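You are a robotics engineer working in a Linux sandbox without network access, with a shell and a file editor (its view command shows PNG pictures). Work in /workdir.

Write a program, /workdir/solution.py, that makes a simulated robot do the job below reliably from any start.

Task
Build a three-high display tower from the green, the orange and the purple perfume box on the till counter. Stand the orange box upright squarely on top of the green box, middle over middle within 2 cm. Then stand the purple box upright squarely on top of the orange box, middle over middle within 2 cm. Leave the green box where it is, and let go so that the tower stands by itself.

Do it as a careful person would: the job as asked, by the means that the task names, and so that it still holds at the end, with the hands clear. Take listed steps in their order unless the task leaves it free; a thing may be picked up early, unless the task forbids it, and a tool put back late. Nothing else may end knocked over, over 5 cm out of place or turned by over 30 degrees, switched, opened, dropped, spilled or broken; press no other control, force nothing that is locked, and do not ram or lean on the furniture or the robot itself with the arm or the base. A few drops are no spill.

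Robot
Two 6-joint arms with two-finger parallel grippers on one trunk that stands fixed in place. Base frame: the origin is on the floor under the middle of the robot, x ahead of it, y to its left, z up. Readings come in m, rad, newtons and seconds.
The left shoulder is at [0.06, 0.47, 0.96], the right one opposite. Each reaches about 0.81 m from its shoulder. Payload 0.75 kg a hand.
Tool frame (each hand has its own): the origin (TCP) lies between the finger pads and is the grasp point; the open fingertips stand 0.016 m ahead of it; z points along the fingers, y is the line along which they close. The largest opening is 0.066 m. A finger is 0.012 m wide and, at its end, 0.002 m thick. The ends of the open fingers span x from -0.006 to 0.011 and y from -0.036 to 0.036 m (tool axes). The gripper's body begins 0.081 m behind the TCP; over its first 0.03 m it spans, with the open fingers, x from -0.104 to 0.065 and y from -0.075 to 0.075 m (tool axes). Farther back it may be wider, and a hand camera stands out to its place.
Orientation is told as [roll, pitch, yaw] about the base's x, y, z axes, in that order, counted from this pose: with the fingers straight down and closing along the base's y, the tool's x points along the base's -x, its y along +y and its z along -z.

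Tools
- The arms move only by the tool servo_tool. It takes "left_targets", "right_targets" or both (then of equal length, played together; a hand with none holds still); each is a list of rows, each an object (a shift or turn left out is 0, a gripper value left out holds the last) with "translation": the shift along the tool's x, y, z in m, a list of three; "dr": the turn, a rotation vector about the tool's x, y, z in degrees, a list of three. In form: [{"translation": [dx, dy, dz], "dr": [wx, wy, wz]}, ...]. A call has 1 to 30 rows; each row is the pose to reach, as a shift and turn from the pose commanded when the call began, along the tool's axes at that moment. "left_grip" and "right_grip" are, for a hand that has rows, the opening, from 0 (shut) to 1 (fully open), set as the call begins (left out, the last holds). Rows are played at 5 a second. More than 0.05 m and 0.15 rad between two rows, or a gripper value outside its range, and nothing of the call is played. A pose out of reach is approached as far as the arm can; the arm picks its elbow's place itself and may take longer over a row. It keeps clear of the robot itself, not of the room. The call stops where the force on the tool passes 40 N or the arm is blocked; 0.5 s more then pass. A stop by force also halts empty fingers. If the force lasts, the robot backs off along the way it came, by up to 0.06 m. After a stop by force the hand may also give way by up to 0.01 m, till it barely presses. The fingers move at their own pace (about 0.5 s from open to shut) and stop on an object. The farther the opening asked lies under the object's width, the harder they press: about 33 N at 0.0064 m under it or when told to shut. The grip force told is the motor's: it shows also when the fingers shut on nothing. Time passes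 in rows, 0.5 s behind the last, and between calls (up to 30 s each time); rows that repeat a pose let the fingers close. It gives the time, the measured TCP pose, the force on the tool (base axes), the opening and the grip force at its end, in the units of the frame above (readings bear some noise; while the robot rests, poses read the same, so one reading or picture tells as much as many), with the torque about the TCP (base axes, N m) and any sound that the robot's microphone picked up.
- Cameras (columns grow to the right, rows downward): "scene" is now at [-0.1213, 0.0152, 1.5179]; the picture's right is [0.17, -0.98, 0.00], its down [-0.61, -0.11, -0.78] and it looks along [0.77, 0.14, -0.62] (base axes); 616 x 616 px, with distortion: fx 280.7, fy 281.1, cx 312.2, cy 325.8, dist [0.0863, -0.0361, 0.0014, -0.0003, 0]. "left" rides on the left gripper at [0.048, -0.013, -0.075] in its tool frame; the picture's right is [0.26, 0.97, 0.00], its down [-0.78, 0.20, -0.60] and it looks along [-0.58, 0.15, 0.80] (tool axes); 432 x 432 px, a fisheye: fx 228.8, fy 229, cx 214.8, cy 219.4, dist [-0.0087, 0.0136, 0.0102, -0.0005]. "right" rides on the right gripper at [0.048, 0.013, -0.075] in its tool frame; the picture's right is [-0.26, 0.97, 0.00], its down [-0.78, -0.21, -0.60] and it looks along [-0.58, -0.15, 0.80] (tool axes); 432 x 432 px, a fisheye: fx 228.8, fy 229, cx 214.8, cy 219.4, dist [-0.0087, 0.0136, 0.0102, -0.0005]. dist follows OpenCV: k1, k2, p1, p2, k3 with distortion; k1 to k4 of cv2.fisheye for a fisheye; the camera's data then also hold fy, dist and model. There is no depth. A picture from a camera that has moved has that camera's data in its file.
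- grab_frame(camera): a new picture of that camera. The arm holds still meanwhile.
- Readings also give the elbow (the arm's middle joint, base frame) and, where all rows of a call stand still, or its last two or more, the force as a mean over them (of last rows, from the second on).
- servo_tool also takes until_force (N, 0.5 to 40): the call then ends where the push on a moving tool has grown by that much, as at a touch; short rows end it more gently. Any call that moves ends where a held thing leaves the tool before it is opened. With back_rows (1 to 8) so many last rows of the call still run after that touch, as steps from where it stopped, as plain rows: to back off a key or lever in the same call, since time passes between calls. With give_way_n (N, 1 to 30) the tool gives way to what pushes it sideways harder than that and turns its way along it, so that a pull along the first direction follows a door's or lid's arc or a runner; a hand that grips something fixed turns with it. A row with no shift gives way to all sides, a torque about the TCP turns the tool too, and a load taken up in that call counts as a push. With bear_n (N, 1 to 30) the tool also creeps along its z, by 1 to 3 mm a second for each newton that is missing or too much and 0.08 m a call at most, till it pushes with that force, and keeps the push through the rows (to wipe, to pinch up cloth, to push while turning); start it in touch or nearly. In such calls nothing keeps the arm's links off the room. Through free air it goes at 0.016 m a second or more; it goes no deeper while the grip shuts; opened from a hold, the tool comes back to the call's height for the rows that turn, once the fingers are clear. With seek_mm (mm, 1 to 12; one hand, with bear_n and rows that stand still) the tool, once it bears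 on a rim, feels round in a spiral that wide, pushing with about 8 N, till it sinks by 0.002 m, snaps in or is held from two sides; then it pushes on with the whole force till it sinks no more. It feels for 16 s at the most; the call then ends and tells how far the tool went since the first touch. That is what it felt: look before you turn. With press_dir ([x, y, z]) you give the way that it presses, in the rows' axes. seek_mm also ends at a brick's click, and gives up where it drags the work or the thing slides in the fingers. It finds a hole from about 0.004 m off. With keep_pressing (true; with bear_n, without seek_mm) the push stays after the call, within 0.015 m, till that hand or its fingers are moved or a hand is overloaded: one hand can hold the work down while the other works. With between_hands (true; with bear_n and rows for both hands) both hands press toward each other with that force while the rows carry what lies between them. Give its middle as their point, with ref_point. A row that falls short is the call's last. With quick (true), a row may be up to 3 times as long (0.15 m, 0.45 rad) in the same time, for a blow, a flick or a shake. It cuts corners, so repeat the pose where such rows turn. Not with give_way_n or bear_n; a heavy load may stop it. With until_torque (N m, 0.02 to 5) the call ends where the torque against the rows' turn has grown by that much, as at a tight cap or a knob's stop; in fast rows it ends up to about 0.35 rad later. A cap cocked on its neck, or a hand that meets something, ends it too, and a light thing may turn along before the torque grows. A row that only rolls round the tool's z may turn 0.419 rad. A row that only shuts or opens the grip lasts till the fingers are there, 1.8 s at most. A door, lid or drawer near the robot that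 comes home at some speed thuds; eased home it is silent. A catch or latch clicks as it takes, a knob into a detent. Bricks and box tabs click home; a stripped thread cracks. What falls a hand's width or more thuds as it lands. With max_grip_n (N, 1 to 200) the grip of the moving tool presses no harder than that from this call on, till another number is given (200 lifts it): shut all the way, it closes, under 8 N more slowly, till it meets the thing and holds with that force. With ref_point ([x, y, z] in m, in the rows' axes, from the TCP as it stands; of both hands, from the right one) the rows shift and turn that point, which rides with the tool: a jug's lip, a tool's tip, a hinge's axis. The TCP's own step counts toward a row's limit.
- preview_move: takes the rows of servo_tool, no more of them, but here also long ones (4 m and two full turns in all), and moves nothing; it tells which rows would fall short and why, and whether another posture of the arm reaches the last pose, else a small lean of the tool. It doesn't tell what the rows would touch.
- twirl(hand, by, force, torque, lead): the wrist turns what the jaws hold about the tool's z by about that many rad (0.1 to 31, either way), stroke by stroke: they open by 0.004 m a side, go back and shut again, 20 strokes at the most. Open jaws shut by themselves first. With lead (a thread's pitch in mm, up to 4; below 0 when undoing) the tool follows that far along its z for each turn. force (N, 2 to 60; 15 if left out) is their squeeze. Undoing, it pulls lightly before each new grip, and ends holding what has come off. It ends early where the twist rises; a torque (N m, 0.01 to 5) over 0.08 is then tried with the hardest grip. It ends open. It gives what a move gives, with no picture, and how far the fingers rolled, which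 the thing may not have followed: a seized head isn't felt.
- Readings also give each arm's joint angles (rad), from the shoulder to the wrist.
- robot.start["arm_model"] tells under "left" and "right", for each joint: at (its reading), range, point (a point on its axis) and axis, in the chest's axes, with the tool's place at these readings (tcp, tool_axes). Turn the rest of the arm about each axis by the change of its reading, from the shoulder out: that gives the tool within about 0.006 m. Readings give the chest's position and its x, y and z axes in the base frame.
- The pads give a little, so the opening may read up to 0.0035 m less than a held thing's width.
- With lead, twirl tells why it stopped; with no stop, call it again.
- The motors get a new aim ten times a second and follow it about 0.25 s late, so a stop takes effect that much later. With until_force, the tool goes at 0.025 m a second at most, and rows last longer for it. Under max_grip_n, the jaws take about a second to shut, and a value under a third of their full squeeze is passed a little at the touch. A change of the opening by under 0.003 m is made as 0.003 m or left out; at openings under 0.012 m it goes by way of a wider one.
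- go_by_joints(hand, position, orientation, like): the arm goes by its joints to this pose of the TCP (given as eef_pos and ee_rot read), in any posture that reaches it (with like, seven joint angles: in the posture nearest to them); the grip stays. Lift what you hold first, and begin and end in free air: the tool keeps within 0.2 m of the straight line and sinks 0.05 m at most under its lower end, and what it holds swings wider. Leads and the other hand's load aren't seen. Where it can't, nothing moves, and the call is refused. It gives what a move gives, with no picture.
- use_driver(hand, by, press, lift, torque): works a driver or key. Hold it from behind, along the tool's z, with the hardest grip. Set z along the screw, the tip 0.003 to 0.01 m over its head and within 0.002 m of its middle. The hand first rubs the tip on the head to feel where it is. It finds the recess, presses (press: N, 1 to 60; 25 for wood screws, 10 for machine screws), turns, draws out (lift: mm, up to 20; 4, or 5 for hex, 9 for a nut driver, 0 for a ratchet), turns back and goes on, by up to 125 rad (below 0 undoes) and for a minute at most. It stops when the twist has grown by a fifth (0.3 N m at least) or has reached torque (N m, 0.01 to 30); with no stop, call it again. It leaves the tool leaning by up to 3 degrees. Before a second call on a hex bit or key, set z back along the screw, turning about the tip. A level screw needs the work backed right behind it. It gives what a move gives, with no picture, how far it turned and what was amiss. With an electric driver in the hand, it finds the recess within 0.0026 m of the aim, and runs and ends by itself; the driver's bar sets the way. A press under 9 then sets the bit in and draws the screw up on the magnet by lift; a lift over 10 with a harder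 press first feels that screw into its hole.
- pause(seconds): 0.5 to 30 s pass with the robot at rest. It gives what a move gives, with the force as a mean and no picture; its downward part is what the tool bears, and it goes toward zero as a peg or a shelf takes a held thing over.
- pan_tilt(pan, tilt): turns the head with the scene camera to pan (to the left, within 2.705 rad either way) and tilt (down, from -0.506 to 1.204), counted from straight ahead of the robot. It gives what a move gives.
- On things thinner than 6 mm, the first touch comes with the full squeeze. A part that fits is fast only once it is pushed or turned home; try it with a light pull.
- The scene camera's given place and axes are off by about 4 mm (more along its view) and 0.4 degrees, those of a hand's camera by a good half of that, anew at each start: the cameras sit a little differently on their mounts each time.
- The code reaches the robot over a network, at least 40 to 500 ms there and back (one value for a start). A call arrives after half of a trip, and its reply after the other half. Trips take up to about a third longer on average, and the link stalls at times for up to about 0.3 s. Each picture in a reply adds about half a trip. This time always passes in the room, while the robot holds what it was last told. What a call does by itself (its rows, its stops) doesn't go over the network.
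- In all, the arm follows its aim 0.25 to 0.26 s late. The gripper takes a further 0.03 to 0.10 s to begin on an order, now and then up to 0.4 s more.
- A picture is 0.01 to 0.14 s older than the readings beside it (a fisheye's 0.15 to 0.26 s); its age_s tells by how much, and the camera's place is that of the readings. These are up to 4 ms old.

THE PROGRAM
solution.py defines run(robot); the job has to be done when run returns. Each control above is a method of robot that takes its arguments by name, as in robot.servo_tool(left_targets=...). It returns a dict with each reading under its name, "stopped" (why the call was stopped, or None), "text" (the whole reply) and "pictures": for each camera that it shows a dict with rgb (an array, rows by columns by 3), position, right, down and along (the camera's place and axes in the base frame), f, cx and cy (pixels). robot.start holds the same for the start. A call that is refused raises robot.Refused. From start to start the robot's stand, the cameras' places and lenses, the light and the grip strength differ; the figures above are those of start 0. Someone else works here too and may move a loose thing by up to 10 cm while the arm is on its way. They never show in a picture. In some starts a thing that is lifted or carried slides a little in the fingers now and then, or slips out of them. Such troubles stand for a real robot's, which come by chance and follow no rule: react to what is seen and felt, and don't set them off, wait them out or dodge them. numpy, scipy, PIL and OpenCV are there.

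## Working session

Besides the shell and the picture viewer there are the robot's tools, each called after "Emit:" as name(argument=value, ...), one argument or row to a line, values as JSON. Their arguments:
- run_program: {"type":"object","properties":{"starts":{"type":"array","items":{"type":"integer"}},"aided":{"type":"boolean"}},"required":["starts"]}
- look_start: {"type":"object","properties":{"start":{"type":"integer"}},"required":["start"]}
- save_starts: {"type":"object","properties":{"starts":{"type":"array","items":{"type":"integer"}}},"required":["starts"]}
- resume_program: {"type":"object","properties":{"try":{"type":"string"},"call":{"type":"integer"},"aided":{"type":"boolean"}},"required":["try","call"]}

Start 0 reads:
t: 0.0
left_eef_pos: [0.3004, 0.4703, 1.1581]
left_ee_rot: [0.0, 0.005, 0.002]
left_contact_force: [0.5, 0.9, -0.3]
left_wrist_torque: [-0.02, 0.06, -0.04]
left_gripper_width: 0.0661
left_grip_force: 0.1
left_joint angles: [0.0, -0.337, 0.0, 1.587, 0.0, 1.899, 0.0]
left_elbow: [0.0169, 0.4701, 1.263]
right_eef_pos: [0.3003, -0.4695, 1.1576]
right_ee_rot: [0.0, 0.007, -0.002]
right_contact_force: [-0.3, -0.1, -0.4]
right_wrist_torque: [0.0, -0.05, -0.01]
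right_gripper_width: 0.0661
right_grip_force: 0.1
right_joint angles: [0.002, -0.337, 0.0, 1.587, 0.0, 1.899, 0.003]
right_elbow: [0.0171, -0.4701, 1.263]
chest position: [-0.0, -0.0001, 0.9601]
chest axes: [[1.0, 0.0, 0.0], [0.0, 1.0, 0.0], [0.0, 0.0, 1.0]]
head pan, tilt: [0.175, 0.67]
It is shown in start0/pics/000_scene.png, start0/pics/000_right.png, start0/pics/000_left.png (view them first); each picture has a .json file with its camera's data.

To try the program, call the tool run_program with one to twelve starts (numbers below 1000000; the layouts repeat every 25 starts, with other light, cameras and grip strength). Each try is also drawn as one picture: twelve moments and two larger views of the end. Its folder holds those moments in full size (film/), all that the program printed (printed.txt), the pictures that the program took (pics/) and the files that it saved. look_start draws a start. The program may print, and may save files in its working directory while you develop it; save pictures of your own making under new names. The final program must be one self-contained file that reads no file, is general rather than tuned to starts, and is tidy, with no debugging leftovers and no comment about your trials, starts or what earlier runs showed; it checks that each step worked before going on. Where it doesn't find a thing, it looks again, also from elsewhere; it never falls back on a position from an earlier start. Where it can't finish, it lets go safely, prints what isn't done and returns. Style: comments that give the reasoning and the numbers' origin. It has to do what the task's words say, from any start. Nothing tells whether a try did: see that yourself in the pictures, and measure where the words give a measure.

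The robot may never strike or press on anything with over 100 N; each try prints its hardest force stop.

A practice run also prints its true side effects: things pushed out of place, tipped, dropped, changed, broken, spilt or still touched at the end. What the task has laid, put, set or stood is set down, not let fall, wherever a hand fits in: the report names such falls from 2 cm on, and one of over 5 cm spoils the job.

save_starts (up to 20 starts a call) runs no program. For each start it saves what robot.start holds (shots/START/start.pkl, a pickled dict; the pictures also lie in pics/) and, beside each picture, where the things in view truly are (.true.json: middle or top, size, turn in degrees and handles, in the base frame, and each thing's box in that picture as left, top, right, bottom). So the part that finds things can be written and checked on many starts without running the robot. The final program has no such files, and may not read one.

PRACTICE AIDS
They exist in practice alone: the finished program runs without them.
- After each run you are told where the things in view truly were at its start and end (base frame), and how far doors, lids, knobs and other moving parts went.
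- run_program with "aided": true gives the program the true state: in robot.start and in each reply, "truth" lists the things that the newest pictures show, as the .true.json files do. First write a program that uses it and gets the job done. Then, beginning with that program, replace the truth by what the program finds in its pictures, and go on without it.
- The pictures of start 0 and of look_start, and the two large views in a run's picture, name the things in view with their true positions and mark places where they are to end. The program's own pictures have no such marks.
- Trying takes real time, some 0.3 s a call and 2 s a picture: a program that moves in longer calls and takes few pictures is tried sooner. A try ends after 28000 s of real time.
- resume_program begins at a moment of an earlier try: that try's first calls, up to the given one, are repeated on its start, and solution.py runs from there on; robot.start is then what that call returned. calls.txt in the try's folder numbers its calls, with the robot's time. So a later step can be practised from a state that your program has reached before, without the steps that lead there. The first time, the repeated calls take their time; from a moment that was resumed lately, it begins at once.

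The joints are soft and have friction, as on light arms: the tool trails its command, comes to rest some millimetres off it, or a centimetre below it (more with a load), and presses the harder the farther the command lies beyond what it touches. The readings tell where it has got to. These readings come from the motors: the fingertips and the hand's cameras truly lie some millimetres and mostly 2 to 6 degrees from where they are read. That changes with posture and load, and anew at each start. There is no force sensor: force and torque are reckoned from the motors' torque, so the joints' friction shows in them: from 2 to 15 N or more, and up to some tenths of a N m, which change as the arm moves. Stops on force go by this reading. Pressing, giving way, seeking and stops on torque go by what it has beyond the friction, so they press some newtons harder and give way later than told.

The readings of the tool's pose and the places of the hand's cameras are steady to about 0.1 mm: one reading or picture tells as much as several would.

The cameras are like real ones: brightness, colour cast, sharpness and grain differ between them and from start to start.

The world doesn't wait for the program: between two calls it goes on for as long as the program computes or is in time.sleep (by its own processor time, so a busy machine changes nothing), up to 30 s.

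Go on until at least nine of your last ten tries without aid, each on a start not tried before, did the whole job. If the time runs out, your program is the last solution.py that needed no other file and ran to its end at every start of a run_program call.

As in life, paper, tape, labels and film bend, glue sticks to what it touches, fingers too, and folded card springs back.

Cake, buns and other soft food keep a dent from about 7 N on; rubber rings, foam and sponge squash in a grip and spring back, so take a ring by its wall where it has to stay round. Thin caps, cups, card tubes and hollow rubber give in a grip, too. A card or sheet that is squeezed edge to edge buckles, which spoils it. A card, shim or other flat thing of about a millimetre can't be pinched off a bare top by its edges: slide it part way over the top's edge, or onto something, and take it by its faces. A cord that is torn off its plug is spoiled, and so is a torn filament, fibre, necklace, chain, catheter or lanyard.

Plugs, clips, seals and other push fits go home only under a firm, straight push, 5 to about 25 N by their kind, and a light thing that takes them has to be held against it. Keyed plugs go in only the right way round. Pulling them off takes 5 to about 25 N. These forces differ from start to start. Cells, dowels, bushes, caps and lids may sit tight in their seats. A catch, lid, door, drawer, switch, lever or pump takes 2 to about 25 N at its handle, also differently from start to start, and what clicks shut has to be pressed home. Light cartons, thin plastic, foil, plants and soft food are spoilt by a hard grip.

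```bash
cd /workdir; ls -laR . | head -50; cat start0/pics/*.json; nproc; python3 -c "import cv2, numpy, scipy; print(cv2.__version__, numpy.__version__, scipy.__version__)"
```

```text
.:
total 16
drwxr-xr-x  4 agent agent 4096 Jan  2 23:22 .
drwxr-xr-x 22 root  root  4096 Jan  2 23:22 ..
drwxr-xr-x  2 agent agent 4096 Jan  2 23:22 pics
drwxr-xr-x  3 agent agent 4096 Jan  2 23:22 start0

./pics:
total 8
drwxr-xr-x 2 agent agent 4096 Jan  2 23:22 .
drwxr-xr-x 4 agent agent 4096 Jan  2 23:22 ..

./start0:
total 12
drwxr-xr-x 3 agent agent 4096 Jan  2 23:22 .
drwxr-xr-x 4 agent agent 4096 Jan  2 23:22 ..
drwxr-xr-x 2 agent agent 4096 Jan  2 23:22 pics

./start0/pics:
total 1228
drwxr-xr-x 2 agent agent   4096 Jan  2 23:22 .
drwxr-xr-x 3 agent agent   4096 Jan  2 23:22 ..
-rw-r--r-- 1 agent agent    270 Jan  1  1970 000_left.json
-rw-r--r-- 1 agent agent 285040 Jan  1  1970 000_left.png
-rw-r--r-- 1 agent agent    278 Jan  1  1970 000_right.json
-rw-r--r-- 1 agent agent 312284 Jan  1  1970 000_right.png
-rw-r--r-- 1 agent agent    278 Jan  1  1970 000_scene.json
-rw-r--r-- 1 agent agent 631361 Jan  1  1970 000_scene.png
{"position": [0.253, 0.4574, 1.234], "right": [-0.255, 0.967, 0.0023], "down": [0.7791, 0.2041, 0.5927], "along": [0.5727, 0.153, -0.8054], "f": 228.8, "cx": 214.8, "cy": 219.4, "fy": 229.0, "dist": [-0.0087, 0.0136, 0.0102, -0.0005], "model": "fisheye", "age_s": 0.166}{"position": [0.2541, -0.4569, 1.2334], "right": [0.2603, 0.9655, -0.0015], "down": [0.7796, -0.2093, 0.5902], "along": [0.5695, -0.1548, -0.8073], "f": 228.8, "cx": 214.8, "cy": 219.4, "fy": 229.0, "dist": [-0.0087, 0.0136, 0.0102, -0.0005], "model": "fisheye", "age_s": 0.216}{"position": [-0.1213, 0.0152, 1.5179], "right": [0.1737, -0.9848, 0.0], "down": [-0.6118, -0.1079, -0.7836], "along":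 [0.7717, 0.1361, -0.6213], "f": 280.7, "cx": 312.2, "cy": 325.8, "fy": 281.1, "dist": [0.0863, -0.0361, 0.0014, -0.0003, 0], "model": "radial", "age_s": 0.024}2
4.12.0 2.3.5 1.16.1
```

View /workdir/start0/pics/000_scene.png

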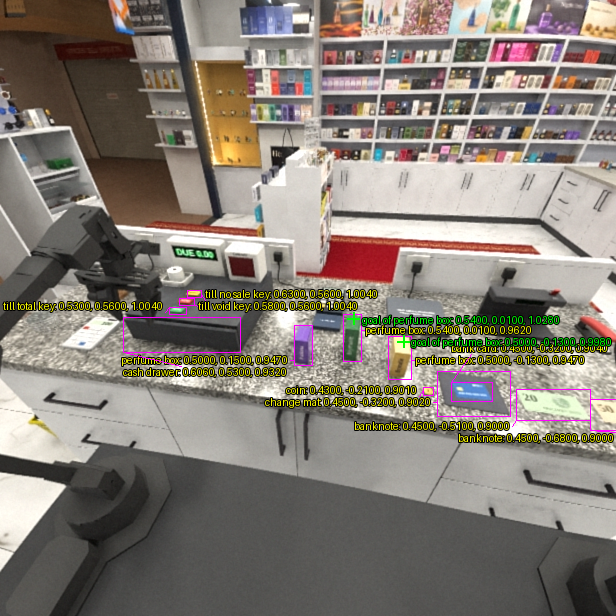

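View /workdir/start0/pics/000_right.png

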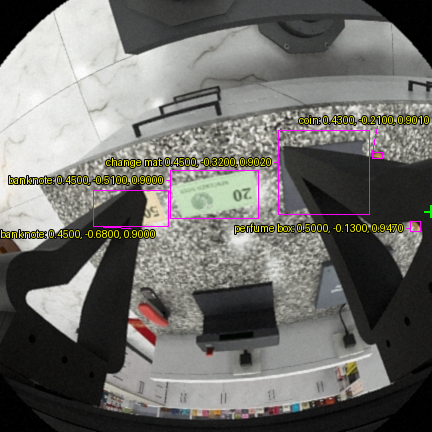

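View /workdir/start0/pics/000_left.png

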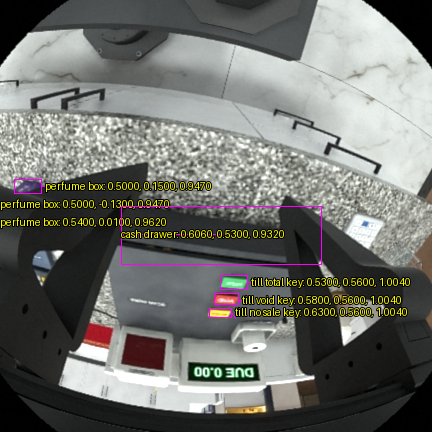

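Emit:
save_starts(
  starts=[0,1,2,3,4,5,6,7,8,9,10,11,12,13,14,15,16,17,18,19],
)

```text
shots/0: start.pkl, pics/000_scene.true.json, pics/000_right.true.json, pics/000_left.true.json
shots/1: start.pkl, pics/000_scene.true.json, pics/000_right.true.json, pics/000_left.true.json
shots/2: start.pkl, pics/000_scene.true.json, pics/000_right.true.json, pics/000_left.true.json
shots/3: start.pkl, pics/000_scene.true.json, pics/000_right.true.json, pics/000_left.true.json
shots/4: start.pkl, pics/000_scene.true.json, pics/000_right.true.json, pics/000_left.true.json
shots/5: start.pkl, pics/000_scene.true.json, pics/000_right.true.json, pics/000_left.true.json
shots/6: start.pkl, pics/000_scene.true.json, pics/000_right.true.json, pics/000_left.true.json
shots/7: start.pkl, pics/000_scene.true.json, pics/000_right.true.json, pics/000_left.true.json
shots/8: start.pkl, pics/000_scene.true.json, pics/000_right.true.json, pics/000_left.true.json
shots/9: start.pkl, pics/000_scene.true.json, pics/000_right.true.json, pics/000_left.true.json
shots/10: start.pkl, pics/000_scene.true.json, pics/000_right.true.json, pics/000_left.true.json
shots/11: start.pkl, pics/000_scene.true.json, pics/000_right.true.json, pics/000_left.true.json
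shots/12: start.pkl, pics/000_scene.true.json, pics/000_right.true.json, pics/000_left.true.json
shots/13: start.pkl, pics/000_scene.true.json, pics/000_right.true.json, pics/000_left.true.json
shots/14: start.pkl, pics/000_scene.true.json, pics/000_right.true.json, pics/000_left.true.json
shots/15: start.pkl, pics/000_scene.true.json, pics/000_right.true.json, pics/000_left.true.json
shots/16: start.pkl, pics/000_scene.true.json, pics/000_right.true.json, pics/000_left.true.json
shots/17: start.pkl, pics/000_scene.true.json, pics/000_right.true.json, pics/000_left.true.json
shots/18: start.pkl, pics/000_scene.true.json, pics/000_right.true.json, pics/000_left.true.json
shots/19: start.pkl, pics/000_scene.true.json, pics/000_right.true.json, pics/000_left.true.json
```

```bash
cd /workdir; ls -R shots/0; cat shots/0/pics/000_scene.true.json; python3 -c "
import pickle
d=pickle.load(open('shots/0/start.pkl','rb'))
for k,v in d.items():
    if k!='pictures': print(k,':',v)
for k,v in d['pictures'].items(): print(k,{a:b for a,b in v.items() if a!='rgb'})
"
```

```text
shots/0:
pics
start.pkl

shots/0/pics:
000_left.json
000_left.png
000_left.true.json
000_right.json
000_right.png
000_right.true.json
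000_scene.json
000_scene.png
000_scene.true.json
{"time_s": 0.0, "things": [{"name": "perfume box", "centre": [0.5, -0.13, 0.947], "size": [0.07, 0.042, 0.095], "yaw": 0.0, "tilt": 0, "foot_top_z": [0.9, 0.995], "box": [388, 336, 411, 379]}, {"name": "perfume box", "centre": [0.54, 0.01, 0.962], "size": [0.07, 0.042, 0.125], "yaw": 0.0, "tilt": 0, "foot_top_z": [0.9, 1.025], "box": [343, 314, 361, 361]}, {"name": "perfume box", "centre": [0.5, 0.15, 0.947], "size": [0.07, 0.042, 0.095], "yaw": 0.0, "tilt": 0, "foot_top_z": [0.9, 0.995], "box": [294, 325, 312, 365]}, {"name": "till total key", "centre": [0.53, 0.56, 1.004], "handles": [[0.53, 0.56, 1.007]], "moves": "slides", "axis": [0.0, 0.0, -1.0], "now": -0.0, "shut_open": [0.0, 0.004], "box": [169, 307, 186, 314]}, {"name": "banknote", "centre": [0.45, -0.51, 0.9], "corners": [[0.484, -0.44, 0.9], [0.416, -0.44, 0.9], [0.416, -0.58, 0.9], [0.484, -0.58, 0.9]], "top_z": 0.901, "own_corners": [[0.416, -0.44, 0.9], [0.416, -0.58, 0.9], [0.484, -0.58, 0.9], [0.484, -0.44, 0.9]], "lies_open": 1.0, "box": [516, 389, 590, 420]}, {"name": "bank card", "centre": [0.45, -0.32, 0.904], "size": [0.086, 0.054, 0.001], "yaw": -85.0, "tilt": 0, "foot_top_z": [0.904, 0.905], "box": [451, 382, 492, 401]}, {"name": "till void key", "centre": [0.58, 0.56, 1.004], "handles": [[0.58, 0.56, 1.007]], "moves": "slides", "axis": [0.0, 0.0, -1.0], "now": -0.0, "shut_open": [0.0, 0.004], "box": [179, 298, 194, 305]}, {"name": "change mat", "centre": [0.45, -0.32, 0.902], "size": [0.15, 0.12, 0.004], "yaw": -90.0, "tilt": 0, "foot_top_z": [0.9, 0.904], "box": [437, 371, 510, 416]}, {"name": "banknote", "centre": [0.45, -0.68, 0.9], "corners": [[0.484, -0.61, 0.9], [0.416, -0.61, 0.9], [0.416, -0.75, 0.9], [0.484, -0.75, 0.9]], "top_z": 0.901, "own_corners":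 [[0.416, -0.61, 0.9], [0.416, -0.75, 0.9], [0.484, -0.75, 0.9], [0.484, -0.61, 0.9]], "lies_open": 1.0, "box": [590, 399, 669, 430]}, {"name": "till no sale key", "centre": [0.63, 0.56, 1.004], "handles": [[0.63, 0.56, 1.007]], "moves": "slides", "axis": [0.0, 0.0, -1.0], "now": -0.0, "shut_open": [0.0, 0.004], "box": [187, 290, 201, 297]}, {"name": "cash drawer", "centre": [0.606, 0.53, 0.932], "handles": [[0.475, 0.53, 0.96]], "moves": "slides", "axis": [-1.0, 0.0, 0.0], "now": 0.0, "shut_open": [0.0, 0.22], "box": [123, 317, 240, 352]}, {"name": "coin", "centre": [0.43, -0.21, 0.901], "size": [0.026, 0.025, 0.002], "yaw": -90.0, "tilt": 0, "foot_top_z": [0.9, 0.902], "box": [423, 387, 433, 395]}]}stopped : None
text : t: 0.0
left_eef_pos: [0.3004, 0.4703, 1.1581]
left_ee_rot: [0.0, 0.005, 0.002]
left_contact_force: [0.5, 0.9, -0.3]
left_wrist_torque: [-0.02, 0.06, -0.04]
left_gripper_width: 0.0661
left_grip_force: 0.1
left_joint angles: [0.0, -0.337, 0.0, 1.587, 0.0, 1.899, 0.0]
left_elbow: [0.0169, 0.4701, 1.263]
right_eef_pos: [0.3003, -0.4695, 1.1576]
right_ee_rot: [0.0, 0.007, -0.002]
right_contact_force: [-0.3, -0.1, -0.4]
right_wrist_torque: [0.0, -0.05, -0.01]
right_gripper_width: 0.0661
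right_grip_force: 0.1
right_joint angles: [0.002, -0.337, 0.0, 1.587, 0.0, 1.899, 0.003]
right_elbow: [0.0171, -0.4701, 1.263]
chest position: [-0.0, -0.0001, 0.9601]
chest axes: [[1.0, 0.0, 0.0], [0.0, 1.0, 0.0], [0.0, 0.0, 1.0]]
head pan, tilt: [0.175, 0.67]
t : 0.0
left_eef_pos : [0.3004, 0.4703, 1.1581]
left_ee_rot : [0.0, 0.005, 0.002]
left_contact_force : [0.5, 0.9, -0.3]
left_wrist_torque : [-0.02, 0.06, -0.04]
left_gripper_width : 0.0661
left_grip_force : 0.1
left_joint angles : [0.0, -0.337, 0.0, 1.587, 0.0, 1.899, 0.0]
left_elbow : [0.0169, 0.4701, 1.263]
right_eef_pos : [0.3003, -0.4695, 1.1576]
right_ee_rot : [0.0, 0.007, -0.002]
right_contact_force : [-0.3, -0.1, -0.4]
right_wrist_torque : [0.0, -0.05, -0.01]
right_gripper_width : 0.0661
right_grip_force : 0.1
right_joint angles : [0.002, -0.337, 0.0, 1.587, 0.0, 1.899, 0.003]
right_elbow : [0.0171, -0.4701, 1.263]
chest position : [-0.0, -0.0001, 0.9601]
chest axes : [[1.0, 0.0, 0.0], [0.0, 1.0, 0.0], [0.0, 0.0, 1.0]]
head pan, tilt : [0.175, 0.67]
arm_model : {'left': {'at': [0.00052, -0.33737, 0.0, 1.58598, -0.00087, 1.89874, 0.00052], 'range': [[-3.05433, 3.05433], [-1.81514, 1.22173], [0.0, 0.0], [0.03491, 3.10669], [-3.05433, 3.05433], [-1.8326, 2.19911], [-3.05433, 3.05433]], 'point': [[0.06, 0.47, -0.0481], [0.06, 0.47, 0.0], [0.06, 0.47, 0.0], [0.0169, 0.47, 0.3028], [0.2066, 0.4699, 0.3661], [0.3014, 0.4699, 0.3978], [0.3008, 0.47, 0.2931]], 'axis': [[0.0, 0.0, -1.0], [0.0005, 1.0, 0.0], [0.0, 0.0, 0.0], [0.0005, 1.0, 0.0], [-0.9485, 0.0004, -0.3167], [0.0002, 1.0, 0.0008], [0.0057, -0.0008, 1.0]], 'slides': [False, False, False, False, False, False, False], 'tcp': [0.3004, 0.4701, 0.1981], 'tool_axes': [[-1.0, -0.0011, 0.0049], [-0.0011, 1.0, 0.0008], [-0.0049, 0.0008, -1.0]]}, 'right': {'at': [0.00105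, -0.33615, 0.0, 1.58668, 0.0007, 1.89962, 0.00262], 'range': [[-3.05433, 3.05433], [-1.81514, 1.22173], [0.0, 0.0], [0.03491, 3.10669], [-3.05433, 3.05433], [-1.8326, 2.19911], [-3.05433, 3.05433]], 'point': [[0.06, -0.47, -0.048], [0.06, -0.47, 0.0], [0.06, -0.47, 0.0], [0.0173, -0.47, 0.3029], [0.2071, -0.4699, 0.3658], [0.302, -0.4698, 0.3973], [0.3011, -0.4697, 0.2926]], 'axis': [[0.0, 0.0, 1.0], [-0.001, 1.0, 0.0], [0.0, 0.0, 0.0], [-0.001, 1.0, 0.0], [0.9492, 0.0009, 0.3148], [-0.0012, 1.0, 0.0007], [-0.0085, 0.0007, -1.0]], 'slides': [False, False, False, False, False, False, False], 'tcp': [0.3004, -0.4696, 0.1976], 'tool_axes': [[-1.0, 0.0022, 0.0077], [0.0022, 1.0, 0.0007], [-0.0077, 0.0007, -1.0]]}}
scene {'position': array([-0.1213,  0.0152,  1.5179]), 'right': array([ 0.1737, -0.9848,  0.    ]), 'down': array([-0.6118, -0.1079, -0.7836]), 'along': array([ 0.7717,  0.1361, -0.6213]), 'f': 280.7, 'cx': 312.2, 'cy': 325.8, 'fy': 281.1, 'dist': array([ 0.0863, -0.0361,  0.0014, -0.0003,  0.    ]), 'model': 'radial', 'age_s': 0.024}
right {'position': array([ 0.2541, -0.4569,  1.2334]), 'right': array([ 0.2603,  0.9655, -0.0015]), 'down': array([ 0.7796, -0.2093,  0.5902]), 'along': array([ 0.5695, -0.1548, -0.8073]), 'f': 228.8, 'cx': 214.8, 'cy': 219.4, 'fy': 229.0, 'dist': array([-0.0087,  0.0136,  0.0102, -0.0005]), 'model': 'fisheye', 'age_s': 0.216}
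left {'position': array([0.253 , 0.4574, 1.234 ]), 'right': array([-0.255 ,  0.967 ,  0.0023]), 'down': array([0.7791, 0.2041, 0.5927]), 'along': array([ 0.5727,  0.153 , -0.8054]), 'f': 228.8, 'cx': 214.8, 'cy': 219.4, 'fy': 229.0, 'dist': array([-0.0087,  0.0136,  0.0102, -0.0005]), 'model': 'fisheye', 'age_s': 0.166}
```

Emit:
save_starts(
  starts=[20,21,22,23,24,25,26,27,28,29,30,31,32,33,34,35,36,37,38,39],
)

```text
shots/20: start.pkl, pics/000_scene.true.json, pics/000_right.true.json, pics/000_left.true.json
shots/21: start.pkl, pics/000_scene.true.json, pics/000_right.true.json, pics/000_left.true.json
shots/22: start.pkl, pics/000_scene.true.json, pics/000_right.true.json, pics/000_left.true.json
shots/23: start.pkl, pics/000_scene.true.json, pics/000_right.true.json, pics/000_left.true.json
shots/24: start.pkl, pics/000_scene.true.json, pics/000_right.true.json, pics/000_left.true.json
shots/25: start.pkl, pics/000_scene.true.json, pics/000_right.true.json, pics/000_left.true.json
shots/26: start.pkl, pics/000_scene.true.json, pics/000_right.true.json, pics/000_left.true.json
shots/27: start.pkl, pics/000_scene.true.json, pics/000_right.true.json, pics/000_left.true.json
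shots/28: start.pkl, pics/000_scene.true.json, pics/000_right.true.json, pics/000_left.true.json
shots/29: start.pkl, pics/000_scene.true.json, pics/000_right.true.json, pics/000_left.true.json
shots/30: start.pkl, pics/000_scene.true.json, pics/000_right.true.json, pics/000_left.true.json
shots/31: start.pkl, pics/000_scene.true.json, pics/000_right.true.json, pics/000_left.true.json
shots/32: start.pkl, pics/000_scene.true.json, pics/000_right.true.json, pics/000_left.true.json
shots/33: start.pkl, pics/000_scene.true.json, pics/000_right.true.json, pics/000_left.true.json
shots/34: start.pkl, pics/000_scene.true.json, pics/000_right.true.json, pics/000_left.true.json
shots/35: start.pkl, pics/000_scene.true.json, pics/000_right.true.json, pics/000_left.true.json
shots/36: start.pkl, pics/000_scene.true.json, pics/000_right.true.json, pics/000_left.true.json
shots/37: start.pkl, pics/000_scene.true.json, pics/000_right.true.json, pics/000_left.true.json
shots/38: start.pkl, pics/000_scene.true.json, pics/000_right.true.json, pics/000_left.true.json
shots/39: start.pkl, pics/000_scene.true.json, pics/000_right.true.json, pics/000_left.true.json
```

```bash
cd /workdir; python3 -c "
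import pickle,json
for s in range(40):
    d=pickle.load(open(f'shots/{s}/start.pkl','rb'))
    t=json.load(open(f'shots/{s}/pics/000_scene.true.json'))
    p=d['pictures']['scene']
    print(s,d['left_eef_pos'],d['right_eef_pos'],d['chest position'],d['head pan, tilt'],p['position'],p['f'],p['rgb'].shape,p['dist'], d['pictures']['left']['f'])
    for th in t['things']:
        if 'perfume' in th['name']: print('    ',th['centre'],th['size'],th['yaw'],th['foot_top_z'])
    print('    ',sorted(set(th['name'] for th in t['things'])))
"
```

```text
0 [0.3004, 0.4703, 1.1581] [0.3003, -0.4695, 1.1576] [-0.0, -0.0001, 0.9601] [0.175, 0.67] [-0.1213  0.0152  1.5179] 280.7 (616, 616, 3) [ 0.0863 -0.0361  0.0014 -0.0003  0.    ] 228.8
     [0.5, -0.13, 0.947] [0.07, 0.042, 0.095] 0.0 [0.9, 0.995]
     [0.54, 0.01, 0.962] [0.07, 0.042, 0.125] 0.0 [0.9, 1.025]
     [0.5, 0.15, 0.947] [0.07, 0.042, 0.095] 0.0 [0.9, 0.995]
     ['bank card', 'banknote', 'cash drawer', 'change mat', 'coin', 'perfume box', 'till no sale key', 'till total key', 'till void key']
1 [0.3001, 0.4697, 1.1578] [0.3002, -0.4704, 1.1574] [0.0, 0.0001, 0.9599] [0.096, 0.531] [-0.116   0.0088  1.5304] 310.1 (616, 616, 3) [ 0.0863 -0.0361  0.0014 -0.0003  0.    ] 228.8
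     [0.5, -0.08, 0.947] [0.07, 0.042, 0.095] 0.0 [0.9, 0.995]
     [0.54, 0.06, 0.962] [0.07, 0.042, 0.125] 0.0 [0.9, 1.025]
     [0.5, 0.2, 0.947] [0.07, 0.042, 0.095] 0.0 [0.9, 0.995]
     ['bank card', 'banknote', 'cash drawer', 'change mat', 'coin', 'perfume box', 'till no sale key', 'till total key', 'till void key']
2 [0.3, 0.4699, 1.158] [0.2802, -0.2172, 1.2018] [-0.0001, -0.0001, 0.96] [0.038, 0.757] [-0.1235  0.0031  1.5106] 309.7 (616, 616, 3) [ 0.0863 -0.0361  0.0014 -0.0003  0.    ] 228.8
     [0.4, -0.18, 0.947] [0.07, 0.042, 0.095] 0.0 [0.9, 0.995]
     [0.44, -0.04, 0.962] [0.07, 0.042, 0.125] 0.0 [0.9, 1.025]
     [0.4, 0.1, 0.947] [0.07, 0.042, 0.095] 0.0 [0.9, 0.995]
     ['bank card', 'calculator', 'cash drawer', 'change mat', 'coin', 'perfume box', 'tag deactivator power switch', 'till', 'till no sale key', 'till roll', 'till total key', 'till void key']
3 [0.3003, 0.4694, 1.1571] [0.3003, -0.4704, 1.1572] [0.0, 0.0002, 0.9601] [0.185, 0.749] [-0.1245  0.0154  1.5112] 295.3 (616, 616, 3) [ 0.0863 -0.0361  0.0014 -0.0003  0.    ] 228.8
     [0.5, -0.13, 0.947] [0.07, 0.042, 0.095] 0.0 [0.9, 0.995]
     [0.54, 0.01, 0.962] [0.07, 0.042, 0.125] 0.0 [0.9, 1.025]
     [0.5, 0.15, 0.947] [0.07, 0.042, 0.095] 0.0 [0.9, 0.995]
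     ['bank card', 'banknote', 'cash drawer', 'change mat', 'coin', 'perfume box', 'till no sale key', 'till total key', 'till void key']
4 [0.3035, 0.1846, 1.2026] [0.3003, -0.4694, 1.1576] [-0.0, -0.0, 0.9598] [-0.086, 0.846] [-0.1281 -0.0068  1.5033] 308.5 (616, 616, 3) [ 0.0863 -0.0361  0.0014 -0.0003  0.    ] 228.8
     [0.5, -0.08, 0.947] [0.07, 0.042, 0.095] 0.0 [0.9, 0.995]
     [0.54, 0.06, 0.962] [0.07, 0.042, 0.125] 0.0 [0.9, 1.025]
     [0.5, 0.2, 0.947] [0.07, 0.042, 0.095] 0.0 [0.9, 0.995]
     ['bank card', 'banknote', 'change mat', 'coin', 'perfume box']
5 [0.3006, 0.4704, 1.1581] [0.2876, -0.2076, 1.2018] [-0.0001, 0.0, 0.9599] [-0.175, 0.782] [-0.1259 -0.0143  1.5085] 313.6 (616, 616, 3) [ 0.0863 -0.0361  0.0014 -0.0003  0.    ] 228.8
     [0.4, -0.18, 0.947] [0.07, 0.042, 0.095] 0.0 [0.9, 0.995]
     [0.44, -0.04, 0.962] [0.07, 0.042, 0.125] 0.0 [0.9, 1.025]
     [0.4, 0.1, 0.947] [0.07, 0.042, 0.095] 0.0 [0.9, 0.995]
     ['bank card', 'calculator', 'cash drawer', 'change mat', 'coin', 'perfume box', 'tag deactivator power switch', 'till', 'till no sale key', 'till roll', 'till total key', 'till void key']
6 [0.3004, 0.4706, 1.157] [0.3002, -0.4702, 1.1582] [-0.0001, -0.0, 0.9602] [-0.12, 0.6] [-0.1182 -0.0107  1.5241] 322.6 (616, 616, 3) [ 0.0863 -0.0361  0.0014 -0.0003  0.    ] 228.8
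     [0.5, -0.13, 0.947] [0.07, 0.042, 0.095] 0.0 [0.9, 0.995]
     [0.54, 0.01, 0.962] [0.07, 0.042, 0.125] 0.0 [0.9, 1.025]
     [0.5, 0.15, 0.947] [0.07, 0.042, 0.095] 0.0 [0.9, 0.995]
     ['bank card', 'banknote', 'cash drawer', 'change mat', 'coin', 'perfume box', 'till no sale key', 'till total key', 'till void key']
7 [0.3004, 0.4698, 1.1573] [0.3004, -0.4706, 1.1573] [-0.0001, 0.0001, 0.9599] [0.058, 0.756] [-0.1236  0.0048  1.5106] 286.0 (616, 616, 3) [ 0.0863 -0.0361  0.0014 -0.0003  0.    ] 228.8
     [0.5, -0.08, 0.947] [0.07, 0.042, 0.095] 0.0 [0.9, 0.995]
     [0.54, 0.06, 0.962] [0.07, 0.042, 0.125] 0.0 [0.9, 1.025]
     [0.5, 0.2, 0.947] [0.07, 0.042, 0.095] 0.0 [0.9, 0.995]
     ['bank card', 'banknote', 'cash drawer', 'change mat', 'coin', 'perfume box', 'till no sale key', 'till total key', 'till void key']
8 [0.3001, 0.47, 1.1581] [0.2803, -0.2169, 1.2023] [0.0002, 0.0001, 0.96] [-0.18, 0.775] [-0.1257 -0.0148  1.509 ] 286.2 (616, 616, 3) [ 0.0863 -0.0361  0.0014 -0.0003  0.    ] 228.8
     [0.4, -0.18, 0.947] [0.07, 0.042, 0.095] 0.0 [0.9, 0.995]
     [0.44, -0.04, 0.962] [0.07, 0.042, 0.125] 0.0 [0.9, 1.025]
     [0.4, 0.1, 0.947] [0.07, 0.042, 0.095] 0.0 [0.9, 0.995]
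     ['bank card', 'calculator', 'cash drawer', 'change mat', 'coin', 'perfume box', 'tag deactivator power switch', 'till', 'till no sale key', 'till roll', 'till total key', 'till void key']
9 [0.2999, 0.47, 1.1573] [0.3004, -0.4702, 1.1574] [0.0002, -0.0001, 0.9601] [0.113, 0.679] [-0.1209  0.0099  1.5171] 303.0 (616, 616, 3) [ 0.0863 -0.0361  0.0014 -0.0003  0.    ] 228.8
     [0.5, -0.13, 0.947] [0.07, 0.042, 0.095] 0.0 [0.9, 0.995]
     [0.54, 0.01, 0.962] [0.07, 0.042, 0.125] 0.0 [0.9, 1.025]
     [0.5, 0.15, 0.947] [0.07, 0.042, 0.095] 0.0 [0.9, 0.995]
     ['bank card', 'banknote', 'cash drawer', 'change mat', 'coin', 'perfume box', 'till no sale key', 'till total key', 'till void key']
10 [0.2513, 0.1462, 1.2024] [0.3007, -0.4704, 1.1575] [-0.0001, 0.0001, 0.96] [0.028, 0.817] [-0.1264  0.0021  1.5055] 304.5 (616, 616, 3) [ 0.0863 -0.0361  0.0014 -0.0003  0.    ] 228.8
     [0.5, -0.08, 0.947] [0.07, 0.042, 0.095] 0.0 [0.9, 0.995]
     [0.54, 0.06, 0.962] [0.07, 0.042, 0.125] 0.0 [0.9, 1.025]
     [0.5, 0.2, 0.947] [0.07, 0.042, 0.095] 0.0 [0.9, 0.995]
     ['bank card', 'banknote', 'change mat', 'coin', 'perfume box']
11 [0.2997, 0.4702, 1.1571] [0.2517, -0.1448, 1.202] [-0.0, 0.0, 0.9601] [-0.016, 0.909] [-1.3120e-01 -1.2000e-03  1.4985e+00] 325.3 (616, 616, 3) [ 0.0863 -0.0361  0.0014 -0.0003  0.    ] 228.8
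     [0.4, -0.18, 0.947] [0.07, 0.042, 0.095] 0.0 [0.9, 0.995]
     [0.44, -0.04, 0.962] [0.07, 0.042, 0.125] 0.0 [0.9, 1.025]
     [0.4, 0.1, 0.947] [0.07, 0.042, 0.095] 0.0 [0.9, 0.995]
     ['bank card', 'calculator', 'cash drawer', 'change mat', 'coin', 'perfume box', 'tag deactivator power switch', 'till', 'till no sale key', 'till roll', 'till total key', 'till void key']
12 [0.3006, 0.4698, 1.1573] [0.3, -0.4699, 1.1578] [-0.0, 0.0001, 0.96] [-0.073, 0.764] [-0.1241 -0.006   1.5098] 280.6 (616, 616, 3) [ 0.0863 -0.0361  0.0014 -0.0003  0.    ] 228.8
     [0.5, -0.13, 0.947] [0.07, 0.042, 0.095] 0.0 [0.9, 0.995]
     [0.54, 0.01, 0.962] [0.07, 0.042, 0.125] 0.0 [0.9, 1.025]
     [0.5, 0.15, 0.947] [0.07, 0.042, 0.095] 0.0 [0.9, 0.995]
     ['bank card', 'banknote', 'cash drawer', 'change mat', 'coin', 'perfume box', 'till no sale key', 'till total key', 'till void key']
13 [0.3003, 0.4705, 1.1569] [0.3001, -0.4705, 1.1572] [-0.0, -0.0001, 0.9599] [0.227, 0.768] [-0.1261  0.0186  1.5096] 281.5 (616, 616, 3) [ 0.0863 -0.0361  0.0014 -0.0003  0.    ] 228.8
     [0.5, -0.08, 0.947] [0.07, 0.042, 0.095] 0.0 [0.9, 0.995]
     [0.54, 0.06, 0.962] [0.07, 0.042, 0.125] 0.0 [0.9, 1.025]
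     [0.5, 0.2, 0.947] [0.07, 0.042, 0.095] 0.0 [0.9, 0.995]
     ['bank card', 'banknote', 'cash drawer', 'change mat', 'coin', 'perfume box', 'till no sale key', 'till total key', 'till void key']
14 [0.3, 0.4703, 1.1573] [0.2879, -0.2079, 1.2015] [-0.0001, -0.0, 0.96] [-0.058, 0.604] [-0.1178 -0.0052  1.5238] 283.1 (616, 616, 3) [ 0.0863 -0.0361  0.0014 -0.0003  0.    ] 228.8
     [0.4, -0.18, 0.947] [0.07, 0.042, 0.095] 0.0 [0.9, 0.995]
     [0.44, -0.04, 0.962] [0.07, 0.042, 0.125] 0.0 [0.9, 1.025]
     [0.4, 0.1, 0.947] [0.07, 0.042, 0.095] 0.0 [0.9, 0.995]
     ['bank card', 'calculator', 'cash drawer', 'change mat', 'coin', 'perfume box', 'tag deactivator power switch', 'till', 'till no sale key', 'till roll', 'till total key', 'till void key']
15 [0.2506, 0.1463, 1.2022] [0.3001, -0.4709, 1.1571] [-0.0001, -0.0001, 0.9599] [0.07, 0.518] [-0.1122  0.0066  1.5295] 290.0 (616, 616, 3) [ 0.0863 -0.0361  0.0014 -0.0003  0.    ] 228.8
     [0.5, -0.08, 0.947] [0.07, 0.042, 0.095] 0.0 [0.9, 0.995]
     [0.54, 0.06, 0.962] [0.07, 0.042, 0.125] 0.0 [0.9, 1.025]
     [0.5, 0.2, 0.947] [0.07, 0.042, 0.095] 0.0 [0.9, 0.995]
     ['bank card', 'banknote', 'change mat', 'coin', 'perfume box']
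16 [0.3001, 0.4706, 1.157] [0.2947, -0.197, 1.2017] [0.0, -0.0, 0.96] [0.035, 0.922] [-0.132   0.0027  1.4974] 306.6 (616, 616, 3) [ 0.0863 -0.0361  0.0014 -0.0003  0.    ] 228.8
     [0.4, -0.18, 0.947] [0.07, 0.042, 0.095] 0.0 [0.9, 0.995]
     [0.44, -0.04, 0.962] [0.07, 0.042, 0.125] 0.0 [0.9, 1.025]
     [0.4, 0.1, 0.947] [0.07, 0.042, 0.095] 0.0 [0.9, 0.995]
     ['bank card', 'calculator', 'cash drawer', 'change mat', 'coin', 'perfume box', 'tag deactivator power switch', 'till', 'till no sale key', 'till roll', 'till total key', 'till void key']
17 [0.2562, 0.1379, 1.2022] [0.3003, -0.4699, 1.157] [0.0, 0.0, 0.9599] [0.117, 0.579] [-0.1176  0.0105  1.526 ] 323.0 (616, 616, 3) [ 0.0863 -0.0361  0.0014 -0.0003  0.    ] 228.8
     [0.5, -0.08, 0.947] [0.07, 0.042, 0.095] 0.0 [0.9, 0.995]
     [0.54, 0.06, 0.962] [0.07, 0.042, 0.125] 0.0 [0.9, 1.025]
     [0.5, 0.2, 0.947] [0.07, 0.042, 0.095] 0.0 [0.9, 0.995]
     ['bank card', 'banknote', 'change mat', 'coin', 'perfume box']
18 [0.3002, 0.4697, 1.1576] [0.288, -0.2066, 1.2017] [-0.0001, -0.0001, 0.9601] [-0.016, 0.798] [-1.2540e-01 -1.3000e-03  1.5071e+00] 283.2 (616, 616, 3) [ 0.0863 -0.0361  0.0014 -0.0003  0.    ] 228.8
     [0.4, -0.18, 0.947] [0.07, 0.042, 0.095] 0.0 [0.9, 0.995]
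     [0.44, -0.04, 0.962] [0.07, 0.042, 0.125] 0.0 [0.9, 1.025]
     [0.4, 0.1, 0.947] [0.07, 0.042, 0.095] 0.0 [0.9, 0.995]
     ['bank card', 'calculator', 'cash drawer', 'change mat', 'coin', 'perfume box', 'tag deactivator power switch', 'till', 'till no sale key', 'till roll', 'till total key', 'till void key']
19 [0.3003, 0.4697, 1.1576] [0.3005, -0.4699, 1.158] [0.0001, -0.0001, 0.9599] [0.014, 0.531] [-1.1570e-01  1.3000e-03  1.5304e+00] 282.0 (616, 616, 3) [ 0.0863 -0.0361  0.0014 -0.0003  0.    ] 228.8
     [0.5, -0.08, 0.947] [0.07, 0.042, 0.095] 0.0 [0.9, 0.995]
     [0.54, 0.06, 0.962] [0.07, 0.042, 0.125] 0.0 [0.9, 1.025]
     [0.5, 0.2, 0.947] [0.07, 0.042, 0.095] 0.0 [0.9, 0.995]
     ['bank card', 'banknote', 'cash drawer', 'change mat', 'coin', 'perfume box', 'till no sale key', 'till total key', 'till void key']
20 [0.2996, 0.4698, 1.1577] [0.2564, -0.1359, 1.2019] [0.0002, 0.0, 0.9599] [-0.257, 0.895] [-0.133  -0.0194  1.4994] 280.9 (616, 616, 3) [ 0.0863 -0.0361  0.0014 -0.0003  0.    ] 228.8
     [0.4, -0.18, 0.947] [0.07, 0.042, 0.095] 0.0 [0.9, 0.995]
     [0.44, -0.04, 0.962] [0.07, 0.042, 0.125] 0.0 [0.9, 1.025]
     [0.4, 0.1, 0.947] [0.07, 0.042, 0.095] 0.0 [0.9, 0.995]
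     ['bank card', 'calculator', 'cash drawer', 'change mat', 'coin', 'perfume box', 'tag deactivator power switch', 'till', 'till no sale key', 'till roll', 'till total key', 'till void key']
21 [0.3006, 0.4697, 1.1955] [0.3009, -0.187, 1.2016] [0.0, 0.0002, 0.96] [-0.009, 0.574] [-1.1680e-01 -8.0000e-04  1.5264e+00] 284.1 (616, 616, 3) [ 0.0863 -0.0361  0.0014 -0.0003  0.    ] 228.8
     [0.4, -0.18, 0.947] [0.07, 0.042, 0.095] 0.0 [0.9, 0.995]
     [0.44, -0.04, 0.962] [0.07, 0.042, 0.125] 0.0 [0.9, 1.025]
     [0.4, 0.1, 0.947] [0.07, 0.042, 0.095] 0.0 [0.9, 0.995]
     ['bank card', 'calculator', 'cash drawer', 'change mat', 'coin', 'perfume box', 'tag deactivator power switch', 'till', 'till no sale key', 'till roll', 'till total key', 'till void key']
22 [0.3002, 0.4696, 1.1575] [0.2999, -0.1907, 1.2013] [-0.0001, 0.0, 0.96] [-0.169, 0.771] [-0.1254 -0.0139  1.5093] 306.0 (616, 616, 3) [ 0.0863 -0.0361  0.0014 -0.0003  0.    ] 228.8
     [0.4, -0.18, 0.947] [0.07, 0.042, 0.095] 0.0 [0.9, 0.995]
     [0.44, -0.04, 0.962] [0.07, 0.042, 0.125] 0.0 [0.9, 1.025]
     [0.4, 0.1, 0.947] [0.07, 0.042, 0.095] 0.0 [0.9, 0.995]
     ['bank card', 'calculator', 'cash drawer', 'change mat', 'coin', 'perfume box', 'tag deactivator power switch', 'till', 'till no sale key', 'till roll', 'till total key', 'till void key']
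23 [0.2999, 0.4698, 1.1574] [0.3018, -0.1872, 1.2017] [-0.0001, 0.0001, 0.9601] [0.04, 0.667] [-0.1199  0.0035  1.5183] 303.2 (616, 616, 3) [ 0.0863 -0.0361  0.0014 -0.0003  0.    ] 228.8
     [0.4, -0.18, 0.947] [0.07, 0.042, 0.095] 0.0 [0.9, 0.995]
     [0.44, -0.04, 0.962] [0.07, 0.042, 0.125] 0.0 [0.9, 1.025]
     [0.4, 0.1, 0.947] [0.07, 0.042, 0.095] 0.0 [0.9, 0.995]
     ['bank card', 'calculator', 'cash drawer', 'change mat', 'coin', 'perfume box', 'tag deactivator power switch', 'till', 'till no sale key', 'till roll', 'till total key', 'till void key']
24 [0.2998, 0.4698, 1.1574] [0.2843, -0.2113, 1.2025] [0.0, -0.0001, 0.9598] [0.129, 0.965] [-0.1351  0.0093  1.4942] 281.1 (616, 616, 3) [ 0.0863 -0.0361  0.0014 -0.0003  0.    ] 228.8
     [0.4, -0.18, 0.947] [0.07, 0.042, 0.095] 0.0 [0.9, 0.995]
     [0.44, -0.04, 0.962] [0.07, 0.042, 0.125] 0.0 [0.9, 1.025]
     [0.4, 0.1, 0.947] [0.07, 0.042, 0.095] 0.0 [0.9, 0.995]
     ['bank card', 'calculator', 'cash drawer', 'change mat', 'coin', 'perfume box', 'tag deactivator power switch', 'till', 'till no sale key', 'till roll', 'till total key', 'till void key']
25 [0.3004, 0.4695, 1.158] [0.3004, -0.4696, 1.1576] [0.0001, 0.0001, 0.9602] [-0.04, 0.84] [-0.1276 -0.0032  1.5037] 287.0 (616, 616, 3) [ 0.0863 -0.0361  0.0014 -0.0003  0.    ] 228.8
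     [0.5, -0.13, 0.947] [0.07, 0.042, 0.095] 0.0 [0.9, 0.995]
     [0.54, 0.01, 0.962] [0.07, 0.042, 0.125] 0.0 [0.9, 1.025]
     [0.5, 0.15, 0.947] [0.07, 0.042, 0.095] 0.0 [0.9, 0.995]
     ['bank card', 'banknote', 'cash drawer', 'change mat', 'coin', 'perfume box', 'till no sale key', 'till total key', 'till void key']
26 [0.2552, 0.1386, 1.202] [0.3002, -0.4703, 1.1576] [0.0002, -0.0, 0.9599] [-0.117, 0.55] [-0.1168 -0.0106  1.5287] 282.1 (616, 616, 3) [ 0.0863 -0.0361  0.0014 -0.0003  0.    ] 228.8
     [0.5, -0.08, 0.947] [0.07, 0.042, 0.095] 0.0 [0.9, 0.995]
     [0.54, 0.06, 0.962] [0.07, 0.042, 0.125] 0.0 [0.9, 1.025]
     [0.5, 0.2, 0.947] [0.07, 0.042, 0.095] 0.0 [0.9, 0.995]
     ['bank card', 'banknote', 'change mat', 'coin', 'perfume box']
27 [0.3001, 0.4699, 1.1575] [0.2908, -0.2029, 1.202] [-0.0001, -0.0002, 0.9599] [-0.269, 0.593] [-0.1206 -0.0237  1.5247] 280.6 (616, 616, 3) [ 0.0863 -0.0361  0.0014 -0.0003  0.    ] 228.8
     [0.4, -0.18, 0.947] [0.07, 0.042, 0.095] 0.0 [0.9, 0.995]
     [0.44, -0.04, 0.962] [0.07, 0.042, 0.125] 0.0 [0.9, 1.025]
     [0.4, 0.1, 0.947] [0.07, 0.042, 0.095] 0.0 [0.9, 0.995]
     ['bank card', 'calculator', 'cash drawer', 'change mat', 'coin', 'perfume box', 'tag deactivator power switch', 'till', 'till no sale key', 'till roll', 'till total key', 'till void key']
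28 [0.2999, 0.4695, 1.1573] [0.2518, -0.1442, 1.2014] [-0.0001, -0.0, 0.96] [0.091, 0.635] [-0.1191  0.0079  1.521 ] 281.2 (616, 616, 3) [ 0.0863 -0.0361  0.0014 -0.0003  0.    ] 228.8
     [0.5, -0.13, 0.947] [0.07, 0.042, 0.095] 0.0 [0.9, 0.995]
     [0.54, 0.01, 0.962] [0.07, 0.042, 0.125] 0.0 [0.9, 1.025]
     [0.5, 0.15, 0.947] [0.07, 0.042, 0.095] 0.0 [0.9, 0.995]
     ['bank card', 'cash drawer', 'change mat', 'coin', 'perfume box', 'till no sale key', 'till total key', 'till void key']
29 [0.2541, 0.1415, 1.2025] [0.3003, -0.4696, 1.1575] [0.0001, -0.0, 0.9599] [0.042, 0.569] [-0.1168  0.0039  1.5269] 317.0 (616, 616, 3) [ 0.0863 -0.0361  0.0014 -0.0003  0.    ] 228.8
     [0.5, -0.08, 0.947] [0.07, 0.042, 0.095] 0.0 [0.9, 0.995]
     [0.54, 0.06, 0.962] [0.07, 0.042, 0.125] 0.0 [0.9, 1.025]
     [0.5, 0.2, 0.947] [0.07, 0.042, 0.095] 0.0 [0.9, 0.995]
     ['bank card', 'banknote', 'change mat', 'coin', 'perfume box']
30 [0.3003, 0.4701, 1.1576] [0.2935, -0.2002, 1.2013] [-0.0002, 0.0, 0.9598] [-0.115, 0.656] [-0.12   -0.01    1.5191] 287.2 (616, 616, 3) [ 0.0863 -0.0361  0.0014 -0.0003  0.    ] 228.8
     [0.4, -0.18, 0.947] [0.07, 0.042, 0.095] 0.0 [0.9, 0.995]
     [0.44, -0.04, 0.962] [0.07, 0.042, 0.125] 0.0 [0.9, 1.025]
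     [0.4, 0.1, 0.947] [0.07, 0.042, 0.095] 0.0 [0.9, 0.995]
     ['bank card', 'calculator', 'cash drawer', 'change mat', 'coin', 'perfume box', 'tag deactivator power switch', 'till', 'till no sale key', 'till roll', 'till total key', 'till void key']
31 [0.3004, 0.4704, 1.157] [0.3004, -0.4702, 1.1581] [-0.0001, -0.0001, 0.9599] [-0.007, 0.602] [-1.1770e-01 -6.0000e-04  1.5239e+00] 290.1 (616, 616, 3) [ 0.0863 -0.0361  0.0014 -0.0003  0.    ] 228.8
     [0.5, -0.13, 0.947] [0.07, 0.042, 0.095] 0.0 [0.9, 0.995]
     [0.54, 0.01, 0.962] [0.07, 0.042, 0.125] 0.0 [0.9, 1.025]
     [0.5, 0.15, 0.947] [0.07, 0.042, 0.095] 0.0 [0.9, 0.995]
     ['bank card', 'banknote', 'cash drawer', 'change mat', 'coin', 'perfume box', 'till no sale key', 'till total key', 'till void key']
32 [0.3005, 0.4697, 1.1574] [0.3004, -0.4706, 1.1572] [0.0001, 0.0001, 0.9601] [0.253, 0.86] [-0.131   0.0197  1.5022] 283.6 (616, 616, 3) [ 0.0863 -0.0361  0.0014 -0.0003  0.    ] 228.8
     [0.5, -0.08, 0.947] [0.07, 0.042, 0.095] 0.0 [0.9, 0.995]
     [0.54, 0.06, 0.962] [0.07, 0.042, 0.125] 0.0 [0.9, 1.025]
     [0.5, 0.2, 0.947] [0.07, 0.042, 0.095] 0.0 [0.9, 0.995]
     ['bank card', 'banknote', 'cash drawer', 'change mat', 'coin', 'perfume box', 'till no sale key', 'till total key', 'till void key']
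33 [0.3002, 0.4701, 1.1576] [0.2885, -0.2061, 1.2021] [-0.0, 0.0, 0.9601] [-0.127, 0.874] [-0.13   -0.0099  1.501 ] 280.4 (616, 616, 3) [ 0.0863 -0.0361  0.0014 -0.0003  0.    ] 228.8
     [0.4, -0.18, 0.947] [0.07, 0.042, 0.095] 0.0 [0.9, 0.995]
     [0.44, -0.04, 0.962] [0.07, 0.042, 0.125] 0.0 [0.9, 1.025]
     [0.4, 0.1, 0.947] [0.07, 0.042, 0.095] 0.0 [0.9, 0.995]
     ['bank card', 'calculator', 'cash drawer', 'change mat', 'coin', 'perfume box', 'tag deactivator power switch', 'till', 'till no sale key', 'till roll', 'till total key', 'till void key']
34 [0.3, 0.47, 1.1574] [0.3006, -0.4702, 1.1573] [-0.0001, 0.0001, 0.9601] [0.079, 0.529] [-0.1158  0.0071  1.5306] 279.9 (616, 616, 3) [ 0.0863 -0.0361  0.0014 -0.0003  0.    ] 228.8
     [0.5, -0.13, 0.947] [0.07, 0.042, 0.095] 0.0 [0.9, 0.995]
     [0.54, 0.01, 0.962] [0.07, 0.042, 0.125] 0.0 [0.9, 1.025]
     [0.5, 0.15, 0.947] [0.07, 0.042, 0.095] 0.0 [0.9, 0.995]
     ['bank card', 'banknote', 'cash drawer', 'change mat', 'coin', 'perfume box', 'till no sale key', 'till total key', 'till void key']
35 [0.2568, 0.1364, 1.2023] [0.3003, -0.4704, 1.1575] [0.0001, -0.0001, 0.9599] [-0.049, 0.637] [-0.1189 -0.0043  1.5208] 314.3 (616, 616, 3) [ 0.0863 -0.0361  0.0014 -0.0003  0.    ] 228.8
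     [0.5, -0.08, 0.947] [0.07, 0.042, 0.095] 0.0 [0.9, 0.995]
     [0.54, 0.06, 0.962] [0.07, 0.042, 0.125] 0.0 [0.9, 1.025]
     [0.5, 0.2, 0.947] [0.07, 0.042, 0.095] 0.0 [0.9, 0.995]
     ['bank card', 'banknote', 'change mat', 'coin', 'perfume box']
36 [0.2998, 0.4702, 1.1568] [0.2534, -0.1414, 1.2016] [-0.0, 0.0, 0.9601] [-0.098, 0.86] [-0.1289 -0.0077  1.5022] 286.4 (616, 616, 3) [ 0.0863 -0.0361  0.0014 -0.0003  0.    ] 228.8
     [0.4, -0.18, 0.947] [0.07, 0.042, 0.095] 0.0 [0.9, 0.995]
     [0.44, -0.04, 0.962] [0.07, 0.042, 0.125] 0.0 [0.9, 1.025]
     [0.4, 0.1, 0.947] [0.07, 0.042, 0.095] 0.0 [0.9, 0.995]
     ['bank card', 'calculator', 'cash drawer', 'change mat', 'coin', 'perfume box', 'tag deactivator power switch', 'till', 'till no sale key', 'till roll', 'till total key', 'till void key']
37 [0.3005, 0.4697, 1.1576] [0.3002, -0.4699, 1.1576] [0.0, 0.0001, 0.96] [0.195, 0.71] [-0.1232  0.0166  1.5144] 306.1 (616, 616, 3) [ 0.0863 -0.0361  0.0014 -0.0003  0.    ] 228.8
     [0.5, -0.13, 0.947] [0.07, 0.042, 0.095] 0.0 [0.9, 0.995]
     [0.54, 0.01, 0.962] [0.07, 0.042, 0.125] 0.0 [0.9, 1.025]
     [0.5, 0.15, 0.947] [0.07, 0.042, 0.095] 0.0 [0.9, 0.995]
     ['bank card', 'banknote', 'cash drawer', 'change mat', 'coin', 'perfume box', 'till no sale key', 'till total key', 'till void key']
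38 [0.3002, 0.4704, 1.1569] [0.3001, -0.4703, 1.1572] [-0.0001, 0.0001, 0.96] [0.115, 0.808] [-0.1264  0.0093  1.5064] 285.1 (616, 616, 3) [ 0.0863 -0.0361  0.0014 -0.0003  0.    ] 228.8
     [0.5, -0.08, 0.947] [0.07, 0.042, 0.095] 0.0 [0.9, 0.995]
     [0.54, 0.06, 0.962] [0.07, 0.042, 0.125] 0.0 [0.9, 1.025]
     [0.5, 0.2, 0.947] [0.07, 0.042, 0.095] 0.0 [0.9, 0.995]
     ['bank card', 'banknote', 'cash drawer', 'change mat', 'coin', 'perfume box', 'till no sale key', 'till total key', 'till void key']
39 [0.3, 0.4702, 1.1572] [0.2962, -0.1961, 1.2013] [0.0, -0.0002, 0.96] [-0.119, 0.887] [-0.1305 -0.0091  1.5001] 280.5 (616, 616, 3) [ 0.0863 -0.0361  0.0014 -0.0003  0.    ] 228.8
     [0.4, -0.18, 0.947] [0.07, 0.042, 0.095] 0.0 [0.9, 0.995]
     [0.44, -0.04, 0.962] [0.07, 0.042, 0.125] 0.0 [0.9, 1.025]
     [0.4, 0.1, 0.947] [0.07, 0.042, 0.095] 0.0 [0.9, 0.995]
     ['bank card', 'calculator', 'cash drawer', 'change mat', 'coin', 'perfume box', 'tag deactivator power switch', 'till', 'till no sale key', 'till roll', 'till total key', 'till void key']
```

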